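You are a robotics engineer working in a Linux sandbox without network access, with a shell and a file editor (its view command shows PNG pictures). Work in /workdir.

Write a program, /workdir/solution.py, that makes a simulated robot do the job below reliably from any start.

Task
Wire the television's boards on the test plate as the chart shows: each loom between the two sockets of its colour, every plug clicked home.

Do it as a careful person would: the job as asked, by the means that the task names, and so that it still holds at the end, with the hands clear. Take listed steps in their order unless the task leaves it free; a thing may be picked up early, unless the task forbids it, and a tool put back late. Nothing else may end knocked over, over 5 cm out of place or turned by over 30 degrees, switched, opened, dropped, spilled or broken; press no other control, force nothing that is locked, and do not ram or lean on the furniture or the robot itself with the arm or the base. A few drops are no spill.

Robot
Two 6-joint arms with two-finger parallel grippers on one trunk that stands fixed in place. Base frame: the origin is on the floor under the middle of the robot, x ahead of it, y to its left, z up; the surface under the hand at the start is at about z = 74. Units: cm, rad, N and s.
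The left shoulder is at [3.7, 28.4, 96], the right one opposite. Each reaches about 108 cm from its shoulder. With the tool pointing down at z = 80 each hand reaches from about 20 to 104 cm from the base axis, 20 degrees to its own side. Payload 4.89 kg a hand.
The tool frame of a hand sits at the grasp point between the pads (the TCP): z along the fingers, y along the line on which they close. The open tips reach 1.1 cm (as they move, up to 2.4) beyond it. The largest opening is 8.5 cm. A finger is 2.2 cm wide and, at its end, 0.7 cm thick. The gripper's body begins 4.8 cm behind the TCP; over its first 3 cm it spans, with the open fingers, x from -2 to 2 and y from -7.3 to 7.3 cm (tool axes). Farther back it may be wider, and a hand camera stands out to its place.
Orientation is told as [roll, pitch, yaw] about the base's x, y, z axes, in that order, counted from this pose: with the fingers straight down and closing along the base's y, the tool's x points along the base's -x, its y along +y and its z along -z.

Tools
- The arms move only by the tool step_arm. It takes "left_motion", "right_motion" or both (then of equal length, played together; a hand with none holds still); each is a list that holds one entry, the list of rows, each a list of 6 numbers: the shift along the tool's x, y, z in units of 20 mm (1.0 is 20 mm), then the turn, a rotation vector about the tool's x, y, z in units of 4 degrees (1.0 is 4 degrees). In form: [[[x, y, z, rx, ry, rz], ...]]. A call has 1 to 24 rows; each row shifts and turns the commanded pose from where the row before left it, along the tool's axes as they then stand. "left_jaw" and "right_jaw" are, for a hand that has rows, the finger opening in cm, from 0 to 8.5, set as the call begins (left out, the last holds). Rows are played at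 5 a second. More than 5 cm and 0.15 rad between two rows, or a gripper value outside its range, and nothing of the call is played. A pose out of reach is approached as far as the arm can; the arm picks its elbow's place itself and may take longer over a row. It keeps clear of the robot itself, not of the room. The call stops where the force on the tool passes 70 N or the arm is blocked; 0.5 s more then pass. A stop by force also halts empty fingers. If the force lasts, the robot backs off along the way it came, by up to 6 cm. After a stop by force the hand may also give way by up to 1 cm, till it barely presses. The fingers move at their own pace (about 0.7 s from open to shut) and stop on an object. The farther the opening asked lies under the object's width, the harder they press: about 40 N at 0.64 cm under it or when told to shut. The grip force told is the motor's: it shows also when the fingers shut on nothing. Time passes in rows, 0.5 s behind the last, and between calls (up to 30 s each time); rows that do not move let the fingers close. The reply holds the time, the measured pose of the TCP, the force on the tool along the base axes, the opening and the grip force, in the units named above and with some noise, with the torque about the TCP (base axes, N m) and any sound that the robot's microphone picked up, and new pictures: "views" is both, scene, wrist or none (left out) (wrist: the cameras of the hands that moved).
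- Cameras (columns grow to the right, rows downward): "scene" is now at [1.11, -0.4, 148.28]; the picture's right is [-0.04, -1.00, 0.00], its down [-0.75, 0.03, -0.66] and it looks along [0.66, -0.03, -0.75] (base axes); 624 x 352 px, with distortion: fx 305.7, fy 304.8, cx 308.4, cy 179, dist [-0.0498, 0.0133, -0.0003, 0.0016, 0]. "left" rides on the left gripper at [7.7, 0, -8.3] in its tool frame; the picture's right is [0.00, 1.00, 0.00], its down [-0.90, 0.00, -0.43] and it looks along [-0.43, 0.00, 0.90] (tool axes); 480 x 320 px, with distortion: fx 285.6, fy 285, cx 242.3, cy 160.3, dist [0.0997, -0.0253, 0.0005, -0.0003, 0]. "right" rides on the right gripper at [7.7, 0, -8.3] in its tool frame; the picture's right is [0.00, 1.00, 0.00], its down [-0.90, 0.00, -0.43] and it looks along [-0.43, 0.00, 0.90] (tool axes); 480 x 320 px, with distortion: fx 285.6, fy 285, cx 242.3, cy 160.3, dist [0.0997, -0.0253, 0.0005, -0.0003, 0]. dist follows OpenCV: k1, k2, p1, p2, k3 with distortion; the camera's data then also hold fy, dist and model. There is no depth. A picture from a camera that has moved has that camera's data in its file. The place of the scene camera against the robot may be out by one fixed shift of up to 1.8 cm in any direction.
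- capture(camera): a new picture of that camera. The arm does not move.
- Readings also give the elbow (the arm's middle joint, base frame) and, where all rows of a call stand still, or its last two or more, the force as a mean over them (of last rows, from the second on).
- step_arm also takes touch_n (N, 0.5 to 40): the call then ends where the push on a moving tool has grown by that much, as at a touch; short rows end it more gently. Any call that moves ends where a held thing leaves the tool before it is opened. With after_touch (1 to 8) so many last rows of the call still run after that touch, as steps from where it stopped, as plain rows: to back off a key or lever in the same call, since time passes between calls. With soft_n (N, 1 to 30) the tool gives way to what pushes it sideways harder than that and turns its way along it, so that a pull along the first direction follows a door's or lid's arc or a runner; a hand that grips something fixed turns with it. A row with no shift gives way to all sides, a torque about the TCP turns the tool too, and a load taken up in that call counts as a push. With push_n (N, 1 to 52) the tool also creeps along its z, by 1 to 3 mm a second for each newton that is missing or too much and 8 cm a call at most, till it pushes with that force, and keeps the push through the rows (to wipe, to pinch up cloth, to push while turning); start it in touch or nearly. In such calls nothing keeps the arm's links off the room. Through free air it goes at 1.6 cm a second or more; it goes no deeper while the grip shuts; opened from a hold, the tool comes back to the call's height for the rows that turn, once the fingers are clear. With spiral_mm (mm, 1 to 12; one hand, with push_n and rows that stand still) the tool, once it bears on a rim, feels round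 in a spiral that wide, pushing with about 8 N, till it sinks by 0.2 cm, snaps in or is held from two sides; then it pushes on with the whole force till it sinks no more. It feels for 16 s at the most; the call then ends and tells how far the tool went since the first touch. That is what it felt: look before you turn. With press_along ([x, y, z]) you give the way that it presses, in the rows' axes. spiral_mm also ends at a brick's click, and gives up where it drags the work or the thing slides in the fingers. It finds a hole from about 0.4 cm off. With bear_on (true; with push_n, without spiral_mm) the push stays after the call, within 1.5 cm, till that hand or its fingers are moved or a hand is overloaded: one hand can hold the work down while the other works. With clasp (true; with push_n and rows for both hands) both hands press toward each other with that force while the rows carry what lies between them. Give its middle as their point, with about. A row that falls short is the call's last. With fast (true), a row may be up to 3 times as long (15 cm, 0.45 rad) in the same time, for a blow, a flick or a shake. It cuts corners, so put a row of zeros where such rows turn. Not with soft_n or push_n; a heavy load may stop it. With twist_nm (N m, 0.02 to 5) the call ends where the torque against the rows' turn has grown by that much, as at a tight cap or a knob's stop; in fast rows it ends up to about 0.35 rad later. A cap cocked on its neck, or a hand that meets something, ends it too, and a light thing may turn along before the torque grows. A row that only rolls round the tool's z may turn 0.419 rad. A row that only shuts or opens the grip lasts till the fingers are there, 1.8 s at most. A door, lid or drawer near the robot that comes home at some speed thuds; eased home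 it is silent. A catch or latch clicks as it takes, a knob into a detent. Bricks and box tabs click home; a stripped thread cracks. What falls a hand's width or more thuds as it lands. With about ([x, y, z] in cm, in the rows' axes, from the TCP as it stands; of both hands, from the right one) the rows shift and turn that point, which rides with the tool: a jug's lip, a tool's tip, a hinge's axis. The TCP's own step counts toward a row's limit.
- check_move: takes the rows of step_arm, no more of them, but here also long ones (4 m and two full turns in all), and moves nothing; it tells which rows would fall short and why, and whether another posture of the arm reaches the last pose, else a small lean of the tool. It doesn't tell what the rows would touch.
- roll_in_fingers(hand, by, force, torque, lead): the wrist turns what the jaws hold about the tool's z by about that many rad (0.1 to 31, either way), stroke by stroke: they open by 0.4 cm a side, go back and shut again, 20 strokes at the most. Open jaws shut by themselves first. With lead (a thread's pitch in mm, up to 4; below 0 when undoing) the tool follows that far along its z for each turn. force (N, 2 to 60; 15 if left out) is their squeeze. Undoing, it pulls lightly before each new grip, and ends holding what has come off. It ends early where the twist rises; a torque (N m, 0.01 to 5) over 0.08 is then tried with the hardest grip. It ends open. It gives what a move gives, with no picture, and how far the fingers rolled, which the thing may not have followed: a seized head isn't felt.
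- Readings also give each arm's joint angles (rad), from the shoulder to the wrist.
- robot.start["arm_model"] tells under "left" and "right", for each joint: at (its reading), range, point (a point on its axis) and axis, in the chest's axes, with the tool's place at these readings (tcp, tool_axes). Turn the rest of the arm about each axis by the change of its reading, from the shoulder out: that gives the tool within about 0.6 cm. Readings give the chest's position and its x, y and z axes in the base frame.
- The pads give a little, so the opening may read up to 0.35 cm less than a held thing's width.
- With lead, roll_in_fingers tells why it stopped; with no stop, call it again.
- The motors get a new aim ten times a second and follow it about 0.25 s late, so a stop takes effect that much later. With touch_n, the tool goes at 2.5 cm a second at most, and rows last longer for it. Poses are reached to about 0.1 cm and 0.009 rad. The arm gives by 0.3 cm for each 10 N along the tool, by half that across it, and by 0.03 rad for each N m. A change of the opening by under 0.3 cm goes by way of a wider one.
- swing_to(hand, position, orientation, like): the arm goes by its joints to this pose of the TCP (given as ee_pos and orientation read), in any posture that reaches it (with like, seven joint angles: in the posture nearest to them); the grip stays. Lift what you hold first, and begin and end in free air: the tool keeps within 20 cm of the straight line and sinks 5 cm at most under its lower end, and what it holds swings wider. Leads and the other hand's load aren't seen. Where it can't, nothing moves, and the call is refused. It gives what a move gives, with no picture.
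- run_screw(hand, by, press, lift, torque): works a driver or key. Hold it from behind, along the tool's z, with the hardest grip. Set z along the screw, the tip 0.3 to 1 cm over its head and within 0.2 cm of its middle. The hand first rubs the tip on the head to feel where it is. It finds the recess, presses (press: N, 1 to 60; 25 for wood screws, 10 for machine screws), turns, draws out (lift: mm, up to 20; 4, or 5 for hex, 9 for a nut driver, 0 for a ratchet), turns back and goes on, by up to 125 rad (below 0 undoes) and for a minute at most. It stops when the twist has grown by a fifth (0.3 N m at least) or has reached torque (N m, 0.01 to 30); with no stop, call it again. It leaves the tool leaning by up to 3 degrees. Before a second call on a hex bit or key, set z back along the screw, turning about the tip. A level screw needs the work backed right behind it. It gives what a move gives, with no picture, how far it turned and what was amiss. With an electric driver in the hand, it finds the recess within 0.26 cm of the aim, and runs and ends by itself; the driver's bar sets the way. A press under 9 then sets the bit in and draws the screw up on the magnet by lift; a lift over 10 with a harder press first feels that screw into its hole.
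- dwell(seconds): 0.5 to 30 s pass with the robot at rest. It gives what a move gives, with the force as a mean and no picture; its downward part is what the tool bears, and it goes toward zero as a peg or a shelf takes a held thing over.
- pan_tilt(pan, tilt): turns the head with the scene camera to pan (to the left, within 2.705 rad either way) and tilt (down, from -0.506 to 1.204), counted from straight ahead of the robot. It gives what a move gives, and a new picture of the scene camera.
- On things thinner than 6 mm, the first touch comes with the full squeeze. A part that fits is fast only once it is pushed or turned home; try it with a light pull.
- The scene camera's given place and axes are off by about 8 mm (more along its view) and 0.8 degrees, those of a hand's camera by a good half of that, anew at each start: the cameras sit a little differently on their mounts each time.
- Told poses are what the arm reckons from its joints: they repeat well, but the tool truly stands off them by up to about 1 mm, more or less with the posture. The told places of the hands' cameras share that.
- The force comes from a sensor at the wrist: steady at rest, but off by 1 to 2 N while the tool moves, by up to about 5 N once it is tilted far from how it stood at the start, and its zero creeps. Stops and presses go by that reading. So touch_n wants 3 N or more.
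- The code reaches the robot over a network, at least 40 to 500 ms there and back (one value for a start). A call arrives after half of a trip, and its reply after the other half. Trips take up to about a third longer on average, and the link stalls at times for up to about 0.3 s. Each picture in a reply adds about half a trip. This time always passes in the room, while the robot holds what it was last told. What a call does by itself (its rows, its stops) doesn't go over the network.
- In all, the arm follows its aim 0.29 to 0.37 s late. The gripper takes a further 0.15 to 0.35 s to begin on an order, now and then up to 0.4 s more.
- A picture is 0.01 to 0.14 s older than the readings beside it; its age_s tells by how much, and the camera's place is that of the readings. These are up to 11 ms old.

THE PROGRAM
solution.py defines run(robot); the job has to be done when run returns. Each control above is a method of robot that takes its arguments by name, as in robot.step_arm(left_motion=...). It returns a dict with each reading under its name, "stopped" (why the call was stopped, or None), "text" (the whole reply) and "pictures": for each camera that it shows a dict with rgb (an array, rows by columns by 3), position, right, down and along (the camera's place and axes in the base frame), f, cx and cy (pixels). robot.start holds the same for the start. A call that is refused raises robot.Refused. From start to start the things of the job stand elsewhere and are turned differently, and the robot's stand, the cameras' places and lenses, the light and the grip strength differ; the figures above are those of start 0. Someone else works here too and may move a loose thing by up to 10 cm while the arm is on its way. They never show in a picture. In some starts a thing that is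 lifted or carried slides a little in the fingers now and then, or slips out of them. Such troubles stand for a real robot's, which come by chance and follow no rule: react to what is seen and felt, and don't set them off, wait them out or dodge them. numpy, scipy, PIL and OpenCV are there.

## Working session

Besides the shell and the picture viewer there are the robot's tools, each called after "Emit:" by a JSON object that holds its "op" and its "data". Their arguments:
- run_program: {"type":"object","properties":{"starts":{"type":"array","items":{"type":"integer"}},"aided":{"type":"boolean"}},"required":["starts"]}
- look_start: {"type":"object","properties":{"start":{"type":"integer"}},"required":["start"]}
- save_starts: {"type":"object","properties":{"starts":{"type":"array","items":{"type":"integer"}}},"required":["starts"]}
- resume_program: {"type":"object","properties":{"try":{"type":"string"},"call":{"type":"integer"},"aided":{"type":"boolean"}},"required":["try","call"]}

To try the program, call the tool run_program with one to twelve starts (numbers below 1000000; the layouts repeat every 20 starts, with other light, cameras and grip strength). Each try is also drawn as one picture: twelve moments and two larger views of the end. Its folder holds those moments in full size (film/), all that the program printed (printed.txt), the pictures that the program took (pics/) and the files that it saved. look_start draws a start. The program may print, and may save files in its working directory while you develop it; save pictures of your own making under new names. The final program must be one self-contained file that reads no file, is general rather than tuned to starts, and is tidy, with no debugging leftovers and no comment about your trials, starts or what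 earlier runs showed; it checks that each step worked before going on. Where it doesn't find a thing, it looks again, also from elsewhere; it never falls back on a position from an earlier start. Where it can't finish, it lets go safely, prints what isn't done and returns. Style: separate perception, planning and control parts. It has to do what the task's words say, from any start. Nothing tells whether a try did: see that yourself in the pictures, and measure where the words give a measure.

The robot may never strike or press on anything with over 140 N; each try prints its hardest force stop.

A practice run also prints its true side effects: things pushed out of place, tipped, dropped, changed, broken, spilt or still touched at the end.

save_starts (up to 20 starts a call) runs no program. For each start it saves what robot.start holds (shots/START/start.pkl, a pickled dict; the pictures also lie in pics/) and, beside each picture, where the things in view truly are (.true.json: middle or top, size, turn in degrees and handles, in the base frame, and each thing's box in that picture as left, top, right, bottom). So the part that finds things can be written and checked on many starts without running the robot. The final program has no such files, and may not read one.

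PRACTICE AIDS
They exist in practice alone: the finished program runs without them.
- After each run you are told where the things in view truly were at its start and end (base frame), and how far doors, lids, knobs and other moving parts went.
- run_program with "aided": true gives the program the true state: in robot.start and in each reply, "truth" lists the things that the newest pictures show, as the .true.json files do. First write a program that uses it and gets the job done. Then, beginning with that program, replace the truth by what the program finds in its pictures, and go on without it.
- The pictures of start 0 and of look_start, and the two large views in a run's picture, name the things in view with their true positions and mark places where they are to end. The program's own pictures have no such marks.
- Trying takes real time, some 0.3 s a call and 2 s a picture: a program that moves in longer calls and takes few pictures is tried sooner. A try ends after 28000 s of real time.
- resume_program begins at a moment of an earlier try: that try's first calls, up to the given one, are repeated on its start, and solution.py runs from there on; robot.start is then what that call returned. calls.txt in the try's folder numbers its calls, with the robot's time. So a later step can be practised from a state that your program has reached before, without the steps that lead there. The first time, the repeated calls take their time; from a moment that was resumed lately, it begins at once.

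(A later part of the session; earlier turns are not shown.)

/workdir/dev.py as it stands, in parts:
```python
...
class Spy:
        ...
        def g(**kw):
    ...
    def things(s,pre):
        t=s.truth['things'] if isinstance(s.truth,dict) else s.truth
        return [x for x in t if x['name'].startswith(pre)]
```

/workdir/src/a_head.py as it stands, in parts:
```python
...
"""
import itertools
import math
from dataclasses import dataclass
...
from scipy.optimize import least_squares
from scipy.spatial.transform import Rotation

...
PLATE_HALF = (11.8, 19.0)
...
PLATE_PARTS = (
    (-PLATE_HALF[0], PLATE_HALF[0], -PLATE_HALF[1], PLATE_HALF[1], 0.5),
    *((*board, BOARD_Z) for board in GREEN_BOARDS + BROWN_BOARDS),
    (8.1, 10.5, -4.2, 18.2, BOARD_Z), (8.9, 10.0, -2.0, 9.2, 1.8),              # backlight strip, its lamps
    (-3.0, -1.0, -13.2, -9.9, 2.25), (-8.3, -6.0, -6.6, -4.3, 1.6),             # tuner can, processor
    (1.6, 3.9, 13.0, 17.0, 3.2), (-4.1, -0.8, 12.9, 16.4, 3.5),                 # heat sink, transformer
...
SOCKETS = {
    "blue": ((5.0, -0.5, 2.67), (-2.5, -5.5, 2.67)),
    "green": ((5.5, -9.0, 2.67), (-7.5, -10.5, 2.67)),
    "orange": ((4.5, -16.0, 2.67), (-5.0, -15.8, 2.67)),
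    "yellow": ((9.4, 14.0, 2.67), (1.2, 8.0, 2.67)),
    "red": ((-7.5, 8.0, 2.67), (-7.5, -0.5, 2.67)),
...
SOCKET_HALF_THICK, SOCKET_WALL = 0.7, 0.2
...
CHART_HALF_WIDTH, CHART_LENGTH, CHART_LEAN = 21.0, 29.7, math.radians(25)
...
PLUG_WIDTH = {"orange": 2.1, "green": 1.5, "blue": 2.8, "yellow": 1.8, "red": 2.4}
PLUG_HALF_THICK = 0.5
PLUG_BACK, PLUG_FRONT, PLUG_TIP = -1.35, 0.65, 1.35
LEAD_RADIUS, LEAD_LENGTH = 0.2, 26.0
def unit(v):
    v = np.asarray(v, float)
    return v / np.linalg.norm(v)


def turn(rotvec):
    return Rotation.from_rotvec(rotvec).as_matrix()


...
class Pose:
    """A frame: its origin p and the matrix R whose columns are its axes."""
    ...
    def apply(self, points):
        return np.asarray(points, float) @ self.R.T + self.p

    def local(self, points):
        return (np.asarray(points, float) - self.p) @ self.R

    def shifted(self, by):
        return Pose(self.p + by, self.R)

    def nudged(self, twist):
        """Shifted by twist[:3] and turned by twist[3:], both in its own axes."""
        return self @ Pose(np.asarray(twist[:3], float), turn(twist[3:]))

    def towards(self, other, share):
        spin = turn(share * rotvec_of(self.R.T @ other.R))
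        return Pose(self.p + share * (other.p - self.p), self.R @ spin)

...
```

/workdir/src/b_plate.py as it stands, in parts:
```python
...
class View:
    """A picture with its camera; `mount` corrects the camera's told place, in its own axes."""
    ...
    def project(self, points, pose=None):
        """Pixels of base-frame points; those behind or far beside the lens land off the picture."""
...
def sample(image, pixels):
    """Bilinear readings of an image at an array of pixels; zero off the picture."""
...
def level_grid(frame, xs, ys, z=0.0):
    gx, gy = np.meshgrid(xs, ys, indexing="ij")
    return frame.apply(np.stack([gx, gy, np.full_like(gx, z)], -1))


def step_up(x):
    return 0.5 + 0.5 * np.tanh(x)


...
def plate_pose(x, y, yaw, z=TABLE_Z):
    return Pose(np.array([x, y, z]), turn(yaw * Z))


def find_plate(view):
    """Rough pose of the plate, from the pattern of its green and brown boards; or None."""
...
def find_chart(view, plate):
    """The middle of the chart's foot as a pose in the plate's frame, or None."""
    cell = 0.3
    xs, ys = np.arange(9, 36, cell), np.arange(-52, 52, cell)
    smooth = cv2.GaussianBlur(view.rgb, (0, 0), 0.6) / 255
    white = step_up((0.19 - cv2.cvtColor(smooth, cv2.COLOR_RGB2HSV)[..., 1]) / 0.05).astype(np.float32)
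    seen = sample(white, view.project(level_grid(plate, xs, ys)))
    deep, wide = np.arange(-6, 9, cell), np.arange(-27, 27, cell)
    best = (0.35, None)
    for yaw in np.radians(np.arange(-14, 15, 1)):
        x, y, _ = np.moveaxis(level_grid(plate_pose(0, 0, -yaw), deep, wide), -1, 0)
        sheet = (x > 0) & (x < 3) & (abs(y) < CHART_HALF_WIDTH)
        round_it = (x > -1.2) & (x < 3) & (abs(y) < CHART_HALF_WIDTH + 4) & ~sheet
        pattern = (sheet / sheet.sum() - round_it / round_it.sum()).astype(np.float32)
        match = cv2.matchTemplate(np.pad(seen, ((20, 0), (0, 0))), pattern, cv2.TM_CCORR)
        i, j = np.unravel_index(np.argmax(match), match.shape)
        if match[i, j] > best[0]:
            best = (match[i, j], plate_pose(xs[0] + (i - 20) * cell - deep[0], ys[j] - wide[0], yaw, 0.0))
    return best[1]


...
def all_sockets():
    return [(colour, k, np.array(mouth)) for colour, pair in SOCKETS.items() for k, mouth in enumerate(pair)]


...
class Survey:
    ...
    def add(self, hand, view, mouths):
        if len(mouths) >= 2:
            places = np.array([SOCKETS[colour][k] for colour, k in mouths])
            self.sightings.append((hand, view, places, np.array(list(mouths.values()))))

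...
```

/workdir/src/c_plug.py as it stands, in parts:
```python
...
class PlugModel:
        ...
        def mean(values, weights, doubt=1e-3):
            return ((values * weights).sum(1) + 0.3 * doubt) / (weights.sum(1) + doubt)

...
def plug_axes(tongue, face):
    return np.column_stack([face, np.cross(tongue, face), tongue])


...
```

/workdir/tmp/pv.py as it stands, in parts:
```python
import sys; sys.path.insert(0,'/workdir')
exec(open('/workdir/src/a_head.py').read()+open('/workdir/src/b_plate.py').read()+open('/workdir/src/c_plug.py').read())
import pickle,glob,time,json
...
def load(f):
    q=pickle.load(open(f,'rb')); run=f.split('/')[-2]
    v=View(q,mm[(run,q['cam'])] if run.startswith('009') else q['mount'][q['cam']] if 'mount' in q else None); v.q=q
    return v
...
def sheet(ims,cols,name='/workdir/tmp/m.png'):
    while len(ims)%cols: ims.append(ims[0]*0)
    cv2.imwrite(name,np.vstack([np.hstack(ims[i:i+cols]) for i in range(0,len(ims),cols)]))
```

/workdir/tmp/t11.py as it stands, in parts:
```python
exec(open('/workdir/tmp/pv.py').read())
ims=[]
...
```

View /workdir/tmp/m.png

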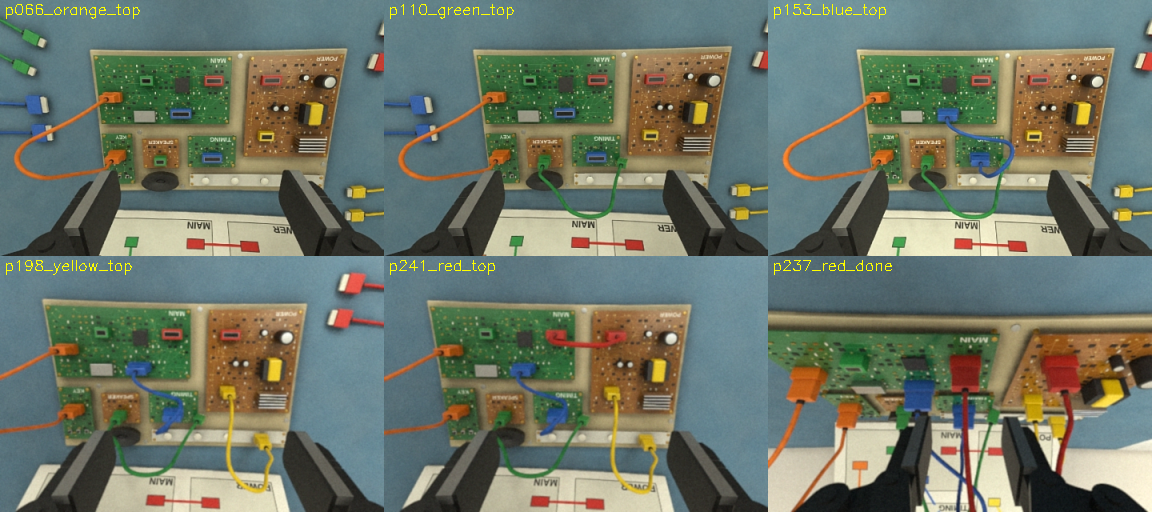

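```bash
cd /workdir && cat > src/e_plan.py <<'EOF'


# =============================================================================================
# PLANNING
# =============================================================================================

TOOL_DOWN = np.diag([-1.0, 1.0, -1.0])
CAMERA_AT = np.array([7.7, 0.0, -8.3])
CAMERA_ALONG = unit([-0.43, 0.0, 0.90])
OTHER_FACE = Pose(np.zeros(3), turn(math.pi * Z))  # a plug is the same from both faces
WIDE_OPEN = 8.5
RUN_UP = 7.0        # the straight way to a grasp, along the fingers
TRAVEL_HEIGHT = 24.0

# Where a loom's second plug can be stood, from its first socket and along the plate's axes.
STANDS = {"blue": ((0, 8.5),), "green": ((0.3, -8.0),), "orange": ((0, -8.0),),
          "yellow": ((0, 8.5), (0, -8.0)), "red": ((0, -12.0),)}
# Seen from a plug that is held tongue-down, its twin hangs this far aside and below.
HANG_ASIDE, HANG_BELOW = 4.0, 13.6


def tool_axes(yaw, lean):
    """Tool axes with the fingers pointing down and, by `lean`, towards the heading `yaw` (degrees)."""
    return turn(math.radians(yaw) * Z) @ turn(-math.radians(lean) * Y) @ TOOL_DOWN


def camera_pose(target, distance, axes):
    """The tool pose with these axes from which the hand camera looks at `target`."""
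    return Pose(np.asarray(target, float) - axes @ (CAMERA_ALONG * distance + CAMERA_AT), axes)


def between(start, end, step=3.0, angle=0.12):
    """Evenly spaced poses from one pose (left out) to another."""
    distance, spin = start.gap(end)
    count = max(1, math.ceil(distance / step), math.ceil(spin / angle))
    return [start.towards(end, (k + 1) / count) for k in range(count)]


def along(poses, step=3.0, angle=0.25):
    return poses[:1] + [pose for a, b in zip(poses, poses[1:]) for pose in between(a, b, step, angle)]


def backed(tool, by=RUN_UP):
    return tool.shifted(-by * tool.R[:, 2])


def at_height(pose, z):
    return pose.shifted((z - pose.p[2]) * Z)


def finger_reach(opening):
    """How far the fingertips stand beyond the TCP."""
    return 2.44 - 1.32 * ((opening - 1.5) / 7) ** 2


@functools.lru_cache(maxsize=None)
def hand_shape(opening):
    """The hand as balls in the tool frame, one a row: x, y, z, radius."""
    tip, gap = finger_reach(opening), opening / 2
    balls = [(0, 0, z, 3.9) for z in (-9, -12.5, -16, -19)] + [(0, 0, -23.8, 4.6), (7.7, 0, -9.3, 2.5)]
    for sign in (-1, 1):
        balls += [(0, sign * (gap + 1.5), -3.8, 2), (0, sign * 4.9, -6.5, 2)]
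        for back, x, y in itertools.product((0, 0.4, 0.9, 1.6, 2.6), np.linspace(-1.1, 1.1, 5), (0, 0.4, 0.8)):
            balls.append((x, sign * (gap + y), tip - back, 0))
        for back, x in itertools.product((0.55, 1.0, 1.5, 2.1, 2.8, 3.5, 4.3, 5.1), (-0.9, 0, 0.9)):
            out = np.interp(back, (0.55, 1.8, 3.4, 5.1), (1.45, 1.8, 2.4, 3.1))
            balls.append((x, sign * (gap + out), tip - back, 0))
    return np.array(balls)


def box_in(frame, low, high):
    low, high = np.array(low, float), np.array(high, float)
    return Pose(frame.apply((low + high) / 2), frame.R), (high - low) / 2


def plug_box(colour, plug):
    half = PLUG_WIDTH[colour] / 2
    return box_in(plug, (-PLUG_HALF_THICK, -half, PLUG_BACK), (PLUG_HALF_THICK, half, PLUG_TIP))


def lead_between(first, second, sway=np.zeros(3)):
    """Points along the curve that a lead takes between its two plugs."""
    ends = [plug.apply(PLUG_BACK * Z) for plug in (first, second)]
    pull = 0.72 * math.sqrt(max(LEAD_LENGTH ** 2 - np.sum((ends[0] - ends[1]) ** 2), 0)) - 0.4 * np.linalg.norm(sway)
    bends = [end - pull * plug.R[:, 2] + sway for end, plug in zip(ends, (first, second))]
    t = np.linspace(0, 1, 30)[:, None]
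    return (1 - t) ** 3 * ends[0] + 3 * (1 - t) * t * ((1 - t) * bends[0] + t * bends[1]) + t ** 3 * ends[1]


def seat_pose(plate, colour, k):
    """Where a plug is when it is home in a socket."""
    return plate @ Pose(np.array(SOCKETS[colour][k]) + PLUG_FRONT * Z, plug_axes(-Z, -X))


def stand_pose(plate, colour, stand):
    """Where a loom's second plug is when it stands on its tongue."""
    x, y = np.add(SOCKETS[colour][0][:2], stand)
    ground = max([top for x0, x1, y0, y1, top in PLATE_PARTS if x0 < x < x1 and y0 < y < y1], default=0)
    return plate @ Pose(np.array([x, y, ground + PLUG_TIP]), plug_axes(-Z, -X))


def fixed_boxes(plate, chart):
    """The plate with all that stands on it, and the chart (or the strip where it may be)."""
    boxes = [box_in(plate, (x0, y0, -1), (x1, y1, top)) for x0, x1, y0, y1, top in PLATE_PARTS]
    for colour, _, mouth in all_sockets():
        half = np.array([SOCKET_HALF_THICK, PLUG_WIDTH[colour] / 2 + SOCKET_WALL, 0])
        boxes.append(box_in(plate, mouth - half - 2 * Z, mouth + half))
    foot = plate @ (chart or plate_pose(PLATE_HALF[0] + 3, 0, 0, 0))
    half = CHART_HALF_WIDTH + (1 if chart else 12)
    boxes.append(box_in(foot.nudged([0, 0, 0, 0, CHART_LEAN, 0]), (-0.8, -half, -1), (14, half, CHART_LENGTH + 1)))
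    return boxes


class Room:
    """What the hand keeps off: the table, boxes and lying leads, and arched leads, which give way."""

    def __init__(self, table, boxes, leads=(), arches=()):
        self.table, self.boxes, self.leads, self.arches = table, list(boxes), list(leads), list(arches)
        self.middles, self.axes, self.halves = map(np.array, zip(*((f.p, f.R, half) for f, half in self.boxes)))
        self.lead_tree, self.arch_tree = (cKDTree(np.vstack([[0, 0, -999], *lines])) for lines in (leads, arches))

    def plus(self, boxes=(), leads=(), arches=()):
        return Room(self.table, self.boxes + list(boxes), self.leads + list(leads), self.arches + list(arches))

    def box_gap(self, points):
        """Each point's distance from the nearest box; below zero inside one."""
        over = abs(np.einsum("nbi,bij->nbj", points[:, None] - self.middles, self.axes)) - self.halves
        return (np.linalg.norm(np.maximum(over, 0), axis=-1) + np.minimum(over.max(-1), 0)).min(1)

    def gap(self, tools, opening):
        """The hand's least distance from firm things.  The table is well known and may be neared."""
        shape = hand_shape(opening)
        points = np.vstack([tool.apply(shape[:, :3]) for tool in tools])
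        gaps = np.min([self.box_gap(points), points[:, 2] - self.table + 0.4,
                       self.lead_tree.query(points)[0] - LEAD_RADIUS], axis=0)
        return float(np.min(gaps - np.tile(shape[:, 3], len(tools))))

    def arch_gap(self, tools, opening):
        shape = hand_shape(opening)
        points = np.vstack([tool.apply(shape[:, :3]) for tool in tools])
        return float(np.min(self.arch_tree.query(points)[0] - np.tile(shape[:, 3], len(tools))))

    def free(self, tools, opening, margin=1.0):
        return self.arch_gap(tools, opening) > margin and self.gap(tools, opening) > margin

    def route(self, start, goal, opening):
        """Waypoints for an empty hand: straight where that is free, else over the top."""
        if self.free(along([start, goal]), opening, 2.0):
            return [goal]
        top = self.table + TRAVEL_HEIGHT
        return [at_height(start, max(start.p[2], top)), at_height(goal, max(goal.p[2], top)), goal]


@dataclass(frozen=True)
class Grasp:
    """The tool in the plug's frame, the width between the shut pads, and the play at each open one."""
    hold: Pose
    width: float
    play: float
    cost: float

    @property
    def jaw(self):
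        return round(self.width + 2 * self.play, 2)


def slanted(tip, slant, width):
    """A hold across the plug's y, the fingers slanted by `slant` from its face towards its tongue."""
    sin, cos = math.sin(slant), math.cos(slant)
    axes = np.array([[sin, 0, -cos], [0, 1, 0], [cos, 0, sin]])
    return Pose(np.array(tip) - finger_reach(width) * axes[:, 2], axes)


@functools.lru_cache(maxsize=None)
def side_grasps(colour):
    """Grasps by a plug's narrow sides that leave the pads clear of the socket, the best first."""
    width, grasps = PLUG_WIDTH[colour], []
    side = np.array(list(itertools.product(np.linspace(-0.45, 0.45, 10), [0], np.linspace(-1.3, 0.6, 20))))
    for degrees, spare, out in itertools.product((48, 55, 62, 70), (0.4, 0.6, 0.85, 1.1), (0.25, 0.4, 0.48, 0.6)):
        slant = math.radians(degrees)
        hold = slanted((out, 0, PLUG_FRONT - spare - (SOCKET_HALF_THICK - out) / math.tan(slant)), slant, width)
        on_pad = hold.local(side)
        covered = np.mean((abs(on_pad[:, 0]) < 1.1) & (on_pad[:, 2] < finger_reach(width)))
        for play in (0.65, 0.5, 0.35):
            cost = 0.7 * (0.6 - covered) + 0.008 * abs(degrees - 55) + (0.65 - play) ** 2 * 1.5
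            grasps.append(Grasp(hold, width, play, cost))
    return sorted(grasps, key=lambda grasp: grasp.cost)


@functools.lru_cache(maxsize=None)
def lead_grasps():
    """Pinches of the lead right behind the plug, the best first."""
    grasps = []
    for degrees, spin, play in itertools.product((0, 25, 50), range(-80, 91, 20), (0.55, 0.35)):
        slant = math.radians(degrees)
        hold = slanted((-0.4, 0, PLUG_BACK - 0.3 - 1.1 * math.cos(slant)), slant, 2 * LEAD_RADIUS)
        hold = Pose(np.zeros(3), turn(math.radians(spin) * Z)) @ hold
        grasps.append(Grasp(hold, 2 * LEAD_RADIUS, play, 0.001 * (degrees + abs(spin)) + 0.5 * (0.55 - play)))
    return sorted(grasps, key=lambda grasp: grasp.cost)


def best_grasp(room, plug, goal, grasps):
    """The grasp with the best balance of room and firmness, both at `plug` and at `goal`; or None."""
    enough, best = 0.45, (-math.inf, None)
    for grasp in grasps:
        if enough - grasp.cost <= best[0]:
            break
        tool = plug @ grasp.hold
        gap = room.gap([tool], grasp.jaw)
        if gap > 0 and min(gap, enough) - grasp.cost > best[0]:
            gap = min(gap, room.gap([goal @ grasp.hold] + [backed(tool, by) for by in (1, 3, RUN_UP)], grasp.jaw))
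            if gap > 0 and min(gap, enough) - grasp.cost > best[0]:
                best = (min(gap, enough) - grasp.cost, grasp)
    return best[1]


def faces(plug, like):
    """The plug's two equal poses, the one whose face is nearer to `like`'s first."""
    return sorted((plug, plug @ OTHER_FACE), key=lambda pose: pose.gap(like)[1])


def face_up(plug):
    return plug if plug.R[2, 0] > 0 else plug @ OTHER_FACE


def lead_plug(plugs, stand):
    """A lying loom's plugs, first the one that, stood up, has its twin on the side of the stand."""
    first, second = map(face_up, plugs)
    aside = first.local(second.p)[1] - second.local(first.p)[1]
    return (first, second) if aside * stand[1] > 0 else (second, first)


def lies_ready(plug, twin, table):
    """Whether a loom lies flat on the table in a U, its plugs side by side."""
    _, aside, ahead = plug.local(twin.p)
    return (min(plug.R[2, 0], twin.R[2, 0]) > 0.85 and max(plug.p[2], twin.p[2]) < table + 1.3
            and plug.R[:, 2] @ twin.R[:, 2] > 0.6 and 2.5 < abs(aside) < 9 and abs(ahead) < 3.5)


def stand_up(plug):
    """Plug poses that raise a lying loom's U upright, close to the table, and lift it."""
    upright = Pose(plug.p + 2.5 * Z, plug_axes(-Z, unit(plug.R[:, 2] * [1, 1, 0])))
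    return [plug.shifted(1.5 * Z), upright, upright.shifted(16 * Z)]


def plan_pick(room, colour, plug, twin, seat):
    """The grasp with which a lying loom can be taken and stood up, or None."""
    grasp = best_grasp(room.plus([plug_box(colour, twin)]), plug, seat, side_grasps(colour))
    if grasp and room.free(along([pose @ grasp.hold for pose in stand_up(plug)]), grasp.width, 0.3):
        return grasp
    return None


def carry_routes(room, start, seat, stand, grasp):
    """Plug poses from a lifted loom to over its first socket, setting the twin on its stand; the best first."""
    side = math.copysign(1, stand[1])
    over = seat.shifted(seat.R @ [-stand[0], stand[1] - side * HANG_ASIDE, 0])
    landing = [over.shifted(16 * Z), over.shifted(10.5 * Z), seat.shifted(2.5 * Z)]
    hanging = np.array([[0, side * 4.7, below] for below in np.linspace(0, HANG_BELOW + PLUG_TIP, 6)])
    routes = []
    for height, inwards in itertools.product((23, 28, 34), (0, 7, 14)):
        top = room.table + height
        route = [start, at_height(start.shifted(-inwards * X), top), at_height(over, top)]
        poses = along(route)
        points = np.vstack([pose.apply(hanging) for pose in poses])
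        gap = min(room.box_gap(points).min(), room.arch_tree.query(points)[0].min() - 2,
                  room.gap([pose @ grasp.hold for pose in poses], grasp.width))
        routes.append((0.02 * (height + inwards) - min(gap, 3.0), route[1:] + landing))
    return [route for _, route in sorted(routes, key=lambda entry: entry[0])]


def lying_places(room, plate, colour, plug, twin, stand, seat):
    """Pairs of poses beside the plate to which a loom's plugs can be moved for picking; the nearest first."""
    aside = math.copysign(PLUG_WIDTH[colour] + 3.2, stand[1])
    side = math.copysign(1, plate.local(plug.p + twin.p - plate.p)[1])
    pairs = []
    for x, y, heading in itertools.product(np.arange(-26, 21, 1.5), np.arange(22, 37, 1.5), range(45, 136, 15)):
        tongue = turn(-side * math.radians(heading) * Z) @ X
        first = plate @ Pose(np.array([x, side * y, PLUG_HALF_THICK]), plug_axes(tongue, Z))
        pairs.append((first, first.shifted(aside * first.R[:, 1])))
    if lies_ready(plug, plug.shifted(aside * plug.R[:, 1]), room.table):
        pairs.append((plug, plug.shifted(aside * plug.R[:, 1])))
    if lies_ready(twin, twin.shifted(aside * twin.R[:, 1]), room.table):
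        pairs.append((twin.shifted(-aside * twin.R[:, 1]), twin))

    def effort(pair):
        return sum(np.linalg.norm(new.p - old.p) + 5 * np.linalg.norm(new.R[:, 2] - old.R[:, 2])
                   for new, old in zip(pair, (plug, twin)))

    for first, second in sorted(pairs, key=effort):
        middles = np.array([first.p, second.p])
        if (room.box_gap(middles).min() > 3.0 and room.lead_tree.query(middles)[0].min() > 3.0
                and room.box_gap(lead_between(first, second)).min() > 0.8):
            grasp = plan_pick(room, colour, first, second, seat)
            if grasp and room.free(along([pose @ grasp.hold for pose in stand_up(first)[1:]]), grasp.width, 2.0):
                yield first, second, grasp


def viewpoints(room, target, opening):
    """Free tool poses that show `target`: low and near ones first, each well apart from the one before."""
    options = []
    for yaw, (distance, lean) in itertools.product(range(-75, 76, 15), ((23, 30), (28, 20), (33, 5))):
        pose = camera_pose(target, distance, tool_axes(yaw, lean))
        if room.free([pose], opening, 1.5):
            options.append((0.1 * distance + 0.015 * abs(abs(yaw) - 25), pose))
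    taken = []
    while options:
        def worth(option):
            sight = option[1].R @ CAMERA_ALONG
            apart = min((math.acos(min(1.0, sight @ other.R @ CAMERA_ALONG)) for other in taken), default=0)
            return 4 * min(apart, 0.8) - option[0]

        taken.append(options.pop(max(range(len(options)), key=lambda k: worth(options[k])))[1])
        yield taken[-1]
EOF
python - <<'EOF'
import re
s=open('/workdir/src/a_head.py').read()
s=s.replace("import itertools\n","import functools\nimport itertools\n").replace("from scipy.spatial.transform","from scipy.spatial import cKDTree\nfrom scipy.spatial.transform")
open('/workdir/src/a_head.py','w').write(s)
s=open('/workdir/src/b_plate.py').read()
old=s[s.index("    smooth = cv2.GaussianBlur(view.rgb, (0, 0), 0.6) / 255\n    white"):s.index("    deep, wide")]
new='''    pale = sample(cv2.GaussianBlur(view.rgb, (0, 0), 0.6).min(-1), view.project(level_grid(plate, xs, ys)))
    seen = step_up((pale / (np.percentile(pale, 92) + 1) - 0.75) / 0.08).astype(np.float32)
'''
s=s.replace(old,new)
open('/workdir/src/b_plate.py','w').write(s)
s=open('/workdir/tmp/pv.py').read()
s=s.replace("+open('/workdir/src/c_plug.py').read())","+open('/workdir/src/c_plug.py').read()+open('/workdir/src/e_plan.py').read())")
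open('/workdir/tmp/pv.py','w').write(s)
EOF
cat > tmp/t12.py <<'EOF'
exec(open('/workdir/tmp/pv.py').read())
LAY=pickle.load(open('tmp/lay.pkl','rb'))
ims=[]
for s in range(20):
    st=pickle.load(open(f'shots/{s}/start.pkl','rb'))
    v=View(st['pictures']['scene']); P=find_plate(v); C=find_chart(v,P)
    im=np.ascontiguousarray(v.rgb.astype(np.uint8)[...,::-1])
    if C is not None:
        t=[np.sin(CHART_LEAN)*CHART_LENGTH,np.cos(CHART_LEAN)*CHART_LENGTH]
        u=v.project((P@C).apply([[0,21,0],[0,-21,0],[t[0],-21,t[1]],[t[0],21,t[1]]]))
        cv2.polylines(im,[u.round().astype(np.int32)],True,(255,0,255))
    ims.append(cv2.getRectSubPix(im,(260,170),tuple(map(float,v.project(P.apply([16,0,6]))))))
    L=LAY[s]; room0=Room(74,fixed_boxes(P,C)); done=[]; out=[]
    poses={c:[Pose(p,plug_axes(L[c][1],Z)) for p in L[c][0]] for c in SOCKETS if c in L}
    for c in SOCKETS:
        if c not in poses: out.append(c[0]+'?'); done.append(c); continue
        oth=[d for d in poses if d!=c and d not in done]
        room=room0.plus([plug_box(d,p) for d in oth for p in poses[d]]+[plug_box(d,seat_pose(P,d,k)) for d in done for k in (0,1)],
             [lead_between(*poses[d])-0.3*Z for d in oth],[lead_between(seat_pose(P,d,0),seat_pose(P,d,1),6*np.sign(STANDS[d][0][1])*Y) for d in done])
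        st_=STANDS[c][0]; me,tw=lead_plug(poses[c],st_); seat=seat_pose(P,c,0)
        t0=time.time(); g=best_grasp(room.plus([plug_box(c,tw)]),me,seat,side_grasps(c))
        r=c[0]+'(%3.0f,%3.0f)'%tuple(P.local(me.p)[:2])
        if g is None: r+=' NOGRASP'
        else:
            T=along([p@g.hold for p in stand_up(me)])
            r+=' c%.2f g%4.1f a%4.1f'%(g.cost,room.gap(T,g.width),min(9.9,room.arch_gap(T,g.width)))
        sp=stand_pose(P,c,st_); g2=best_grasp(room,sp,seat_pose(P,c,1),side_grasps(c))
        r+=' s%s'%('--' if g2 is None else '%.2f'%g2.cost)
        if plan_pick(room,c,me,tw,seat) is None:
            f=next(lying_places(room,P,c,me,tw,st_,seat),None)
            r+=' MOVE %s %.1fs'%(f and (f[0].p-me.p)[:2].round(0),time.time()-t0)
        out.append(r); done.append(c)
    print(s,' | '.join(out))
sheet(ims,5)
for d in SOCKETS: print(d,lead_between(seat_pose(P,d,0),seat_pose(P,d,1),6*Y)[:,2].max()-74,end=' ')
EOF
python tmp/t12.py
```

```text
0 b( -8,-26) c0.28 g 2.0 a 9.9 s0.20 | g(-19,-13) c0.10 g 1.8 a 9.9 s0.31 | o(  9,-30) c0.17 g 1.8 a 2.7 s0.06 | y(  2, 23) c0.10 g 1.8 a 4.8 s0.06 | r(-15, 23) c0.14 g 1.7 a 9.9 s0.19
1 b( -1,-26) c0.28 g 2.0 a 9.9 s0.20 | g( -6,-24) c0.10 g 1.8 a 7.7 s0.31 | o( 12,-22) c0.25 g 0.0 a-2.0 s0.06 MOVE [ 2. -0.] 1.5s | y(  4, 24) c0.10 g 1.8 a 6.1 s0.06 | r(-17, 26) c0.14 g 1.7 a 9.9 s0.19
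2 b( -3,-23) c0.28 g 2.0 a 9.9 s0.20 | g(-18,-21) c0.10 g 1.8 a 9.9 s0.31 | o( 12,-27) c0.14 g 1.8 a 3.2 s0.06 | y(  3, 23) c0.10 g 1.8 a 5.8 s0.06 | r(-19, 23) c0.14 g 1.7 a 9.9 s0.19
3 b( -9,-23) c0.28 g 2.0 a 9.9 s0.20 | g(-18,-11) c0.10 g 1.8 a 9.9 s0.31 | o( 16,-25) c0.17 g 1.8 a 3.1 s0.06 | y(  2, 29) c0.10 g 1.8 a 9.9 s0.06 | r(-19, 23) c0.14 g 1.7 a 9.9 s0.19
4 b( -4,-26) c0.28 g 2.0 a 9.9 s0.20 | g(-16,-23) c0.10 g 1.8 a 9.9 s0.31 | o( 11,-26) c0.14 g 1.5 a 5.3 s0.06 | y(  7, 24) c0.10 g 1.8 a 7.5 s0.06 | r(-14, 26) c0.14 g 1.7 a 9.9 s0.19
5 b( -2,-27) c0.28 g 2.0 a 9.9 s0.20 | g(-18,-22) c0.10 g 1.8 a 9.9 s0.31 | o( 16,-23) c0.14 g 0.6 a 6.8 s0.06 | y( -0, 21) c0.10 g 1.0 a 3.3 s0.06 | r(-13, 25) c0.14 g 1.7 a 9.9 s0.19
6 b( -3,-24) c0.28 g 2.0 a 9.9 s0.20 | g(-15,-18) c0.10 g 1.7 a 7.0 s0.31 | o( 17,-27) c0.14 g 1.8 a 9.7 s0.06 | y(  9, 23) NOGRASP s0.06 MOVE [-1.  0.] 1.8s | r(-17, 22) c0.14 g 1.7 a 9.9 s0.19
7 b( -0,-28) c0.28 g 2.0 a 9.9 s0.20 | g(-14,-13) c0.32 g 1.2 a 8.4 s0.31 | o( 21,-26) c0.14 g-7.4 a 9.9 s0.06 MOVE [-5. -3.] 6.4s | y(  5, 23) c0.10 g 1.8 a 5.6 s0.06 | r(-14, 24) c0.14 g 1.7 a 9.9 s0.19
8 b(  1,-26) c0.28 g 2.0 a 9.9 s0.20 | g(-16,-20) c0.10 g 1.8 a 5.8 s0.31 | o( 14,-24) c0.17 g 1.8 a 3.1 s0.06 | y( 11, 24) c0.10 g 1.2 a 7.7 s0.06 | r(-14, 24) c0.14 g 1.7 a 8.4 s0.19
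9 b( -2,-25) c0.28 g 2.0 a 9.9 s0.20 | g(-12,-24) c0.10 g 1.8 a 5.9 s0.31 | o( 16,-23) c0.14 g-0.5 a 6.7 s0.06 MOVE [-3. -3.] 1.7s | y(  5, 26) c0.10 g 1.8 a 9.5 s0.06 | r(-20, 24) c0.14 g 1.7 a 9.9 s0.19
10 b(  0,-24) c0.28 g 2.0 a 9.9 s0.20 | g(-12,-20) c0.10 g 0.9 a 2.5 s0.31 | o( 14,-25) c0.14 g-1.1 a 7.6 s0.06 MOVE [-2. -0.] 0.9s | y( 21, 23) c0.10 g-2.8 a 9.9 s0.06 MOVE [-2.  2.] 1.3s | r(-19, 11) c0.14 g 1.7 a 8.4 s0.19
11 b( -1,-27) c0.28 g 2.0 a 9.9 s0.20 | g(-11,-26) c0.10 g 1.8 a 7.2 s0.31 | o( 16,-27) c0.17 g-1.5 a 9.8 s0.06 MOVE [-4. -4.] 5.0s | y(  4, 27) c0.10 g 1.8 a 8.8 s0.06 | r(-16, 26) c0.14 g 1.7 a 9.9 s0.19
12 b( -3,-27) c0.28 g 2.0 a 9.9 s0.20 | g( -9,-28) c0.10 g 1.8 a 8.8 s0.31 | o( 14,-28) c0.17 g-2.8 a 8.7 s0.06 MOVE [-5. -0.] 2.8s | y( 17, 25) c0.10 g-0.8 a 9.9 s0.06 MOVE [-2.  3.] 1.8s | r(-14, 25) c0.14 g 1.7 a 9.9 s0.19
13 b( -4,-29) c0.28 g 2.0 a 9.9 s0.20 | g(-20,-12) c0.10 g 1.8 a 9.9 s0.31 | o( 12,-26) c0.14 g 1.8 a 7.0 s0.06 | y(  9, 25) c0.10 g 1.8 a 7.6 s0.06 | r(-22, 20) c0.14 g 1.7 a 9.9 s0.19
14 b(  5,-22) c0.28 g 2.0 a 9.9 s0.20 | g(-10,-22) c0.10 g 1.8 a 7.0 s0.31 | o( 16,-26) NOGRASP s0.06 MOVE [-3. -1.] 0.5s | y(  8, 27) c0.10 g 1.8 a 9.9 s0.06 | r(-11, 26) c0.14 g 1.7 a 5.9 s0.19
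15 b( -4,-27) c0.28 g 2.0 a 9.9 s0.20 | g(-19,-16) c0.10 g 1.8 a 9.9 s0.31 | o( 17,-27) c0.14 g-1.5 a 9.9 s0.06 MOVE [-3. -4.] 3.2s | y(  5, 24) c0.10 g 1.8 a 8.4 s0.06 | r(-18, 24) c0.14 g 1.7 a 9.9 s0.19
16 b(  2,-23) c0.28 g 2.0 a 9.9 s0.20 | g( -4,-24) c0.10 g 1.8 a 6.3 s0.31 | o( 13,-29) c0.14 g 1.8 a 6.8 s0.06 | y( 16, 22) c0.10 g 1.3 a 9.9 s0.06 | r( -6, 23) c0.14 g 1.7 a-0.1 s0.19 MOVE [-0.  1.] 0.5s
17 b(  0,-25) c0.28 g 1.9 a 9.9 s0.20 | g(-15,-21) c0.10 g 1.8 a 9.9 s0.31 | o( 19,-26) c0.17 g-2.5 a 9.0 s0.06 MOVE [-3. -2.] 2.0s | y(  8, 26) c0.10 g 1.8 a 8.5 s0.06 | r(-17, 22) c0.14 g 1.7 a 9.9 s0.19
18 b(  1,-28) NOGRASP s0.20 MOVE [0. 0.] 0.5s | g( -7,-25) c0.10 g 1.8 a 9.9 s0.31 | o( 13,-22) c0.17 g 1.3 a-1.5 s0.06 MOVE [ 0. -3.] 0.8s | y(  5, 26) c0.10 g 1.8 a 9.7 s0.06 | r(-15, 26) c0.22 g 1.7 a 9.9 s0.19
19 b( -1,-24) c0.28 g 2.0 a 9.9 s0.20 | g(-12,-21) c0.10 g 1.2 a 9.9 s0.31 | o( 23,-18) c0.14 g-5.4 a 9.9 s0.06 MOVE [-5. -7.] 2.3s | y(  7, 29) c0.10 g 1.8 a 9.9 s0.06 | r(-11, 28) c0.14 g 1.7 a 9.9 s0.19
blue 16.025729544469584 green 14.989701288200493 orange 15.925381704465579 yellow 15.780272083131393 red 16.12487860508591 
```

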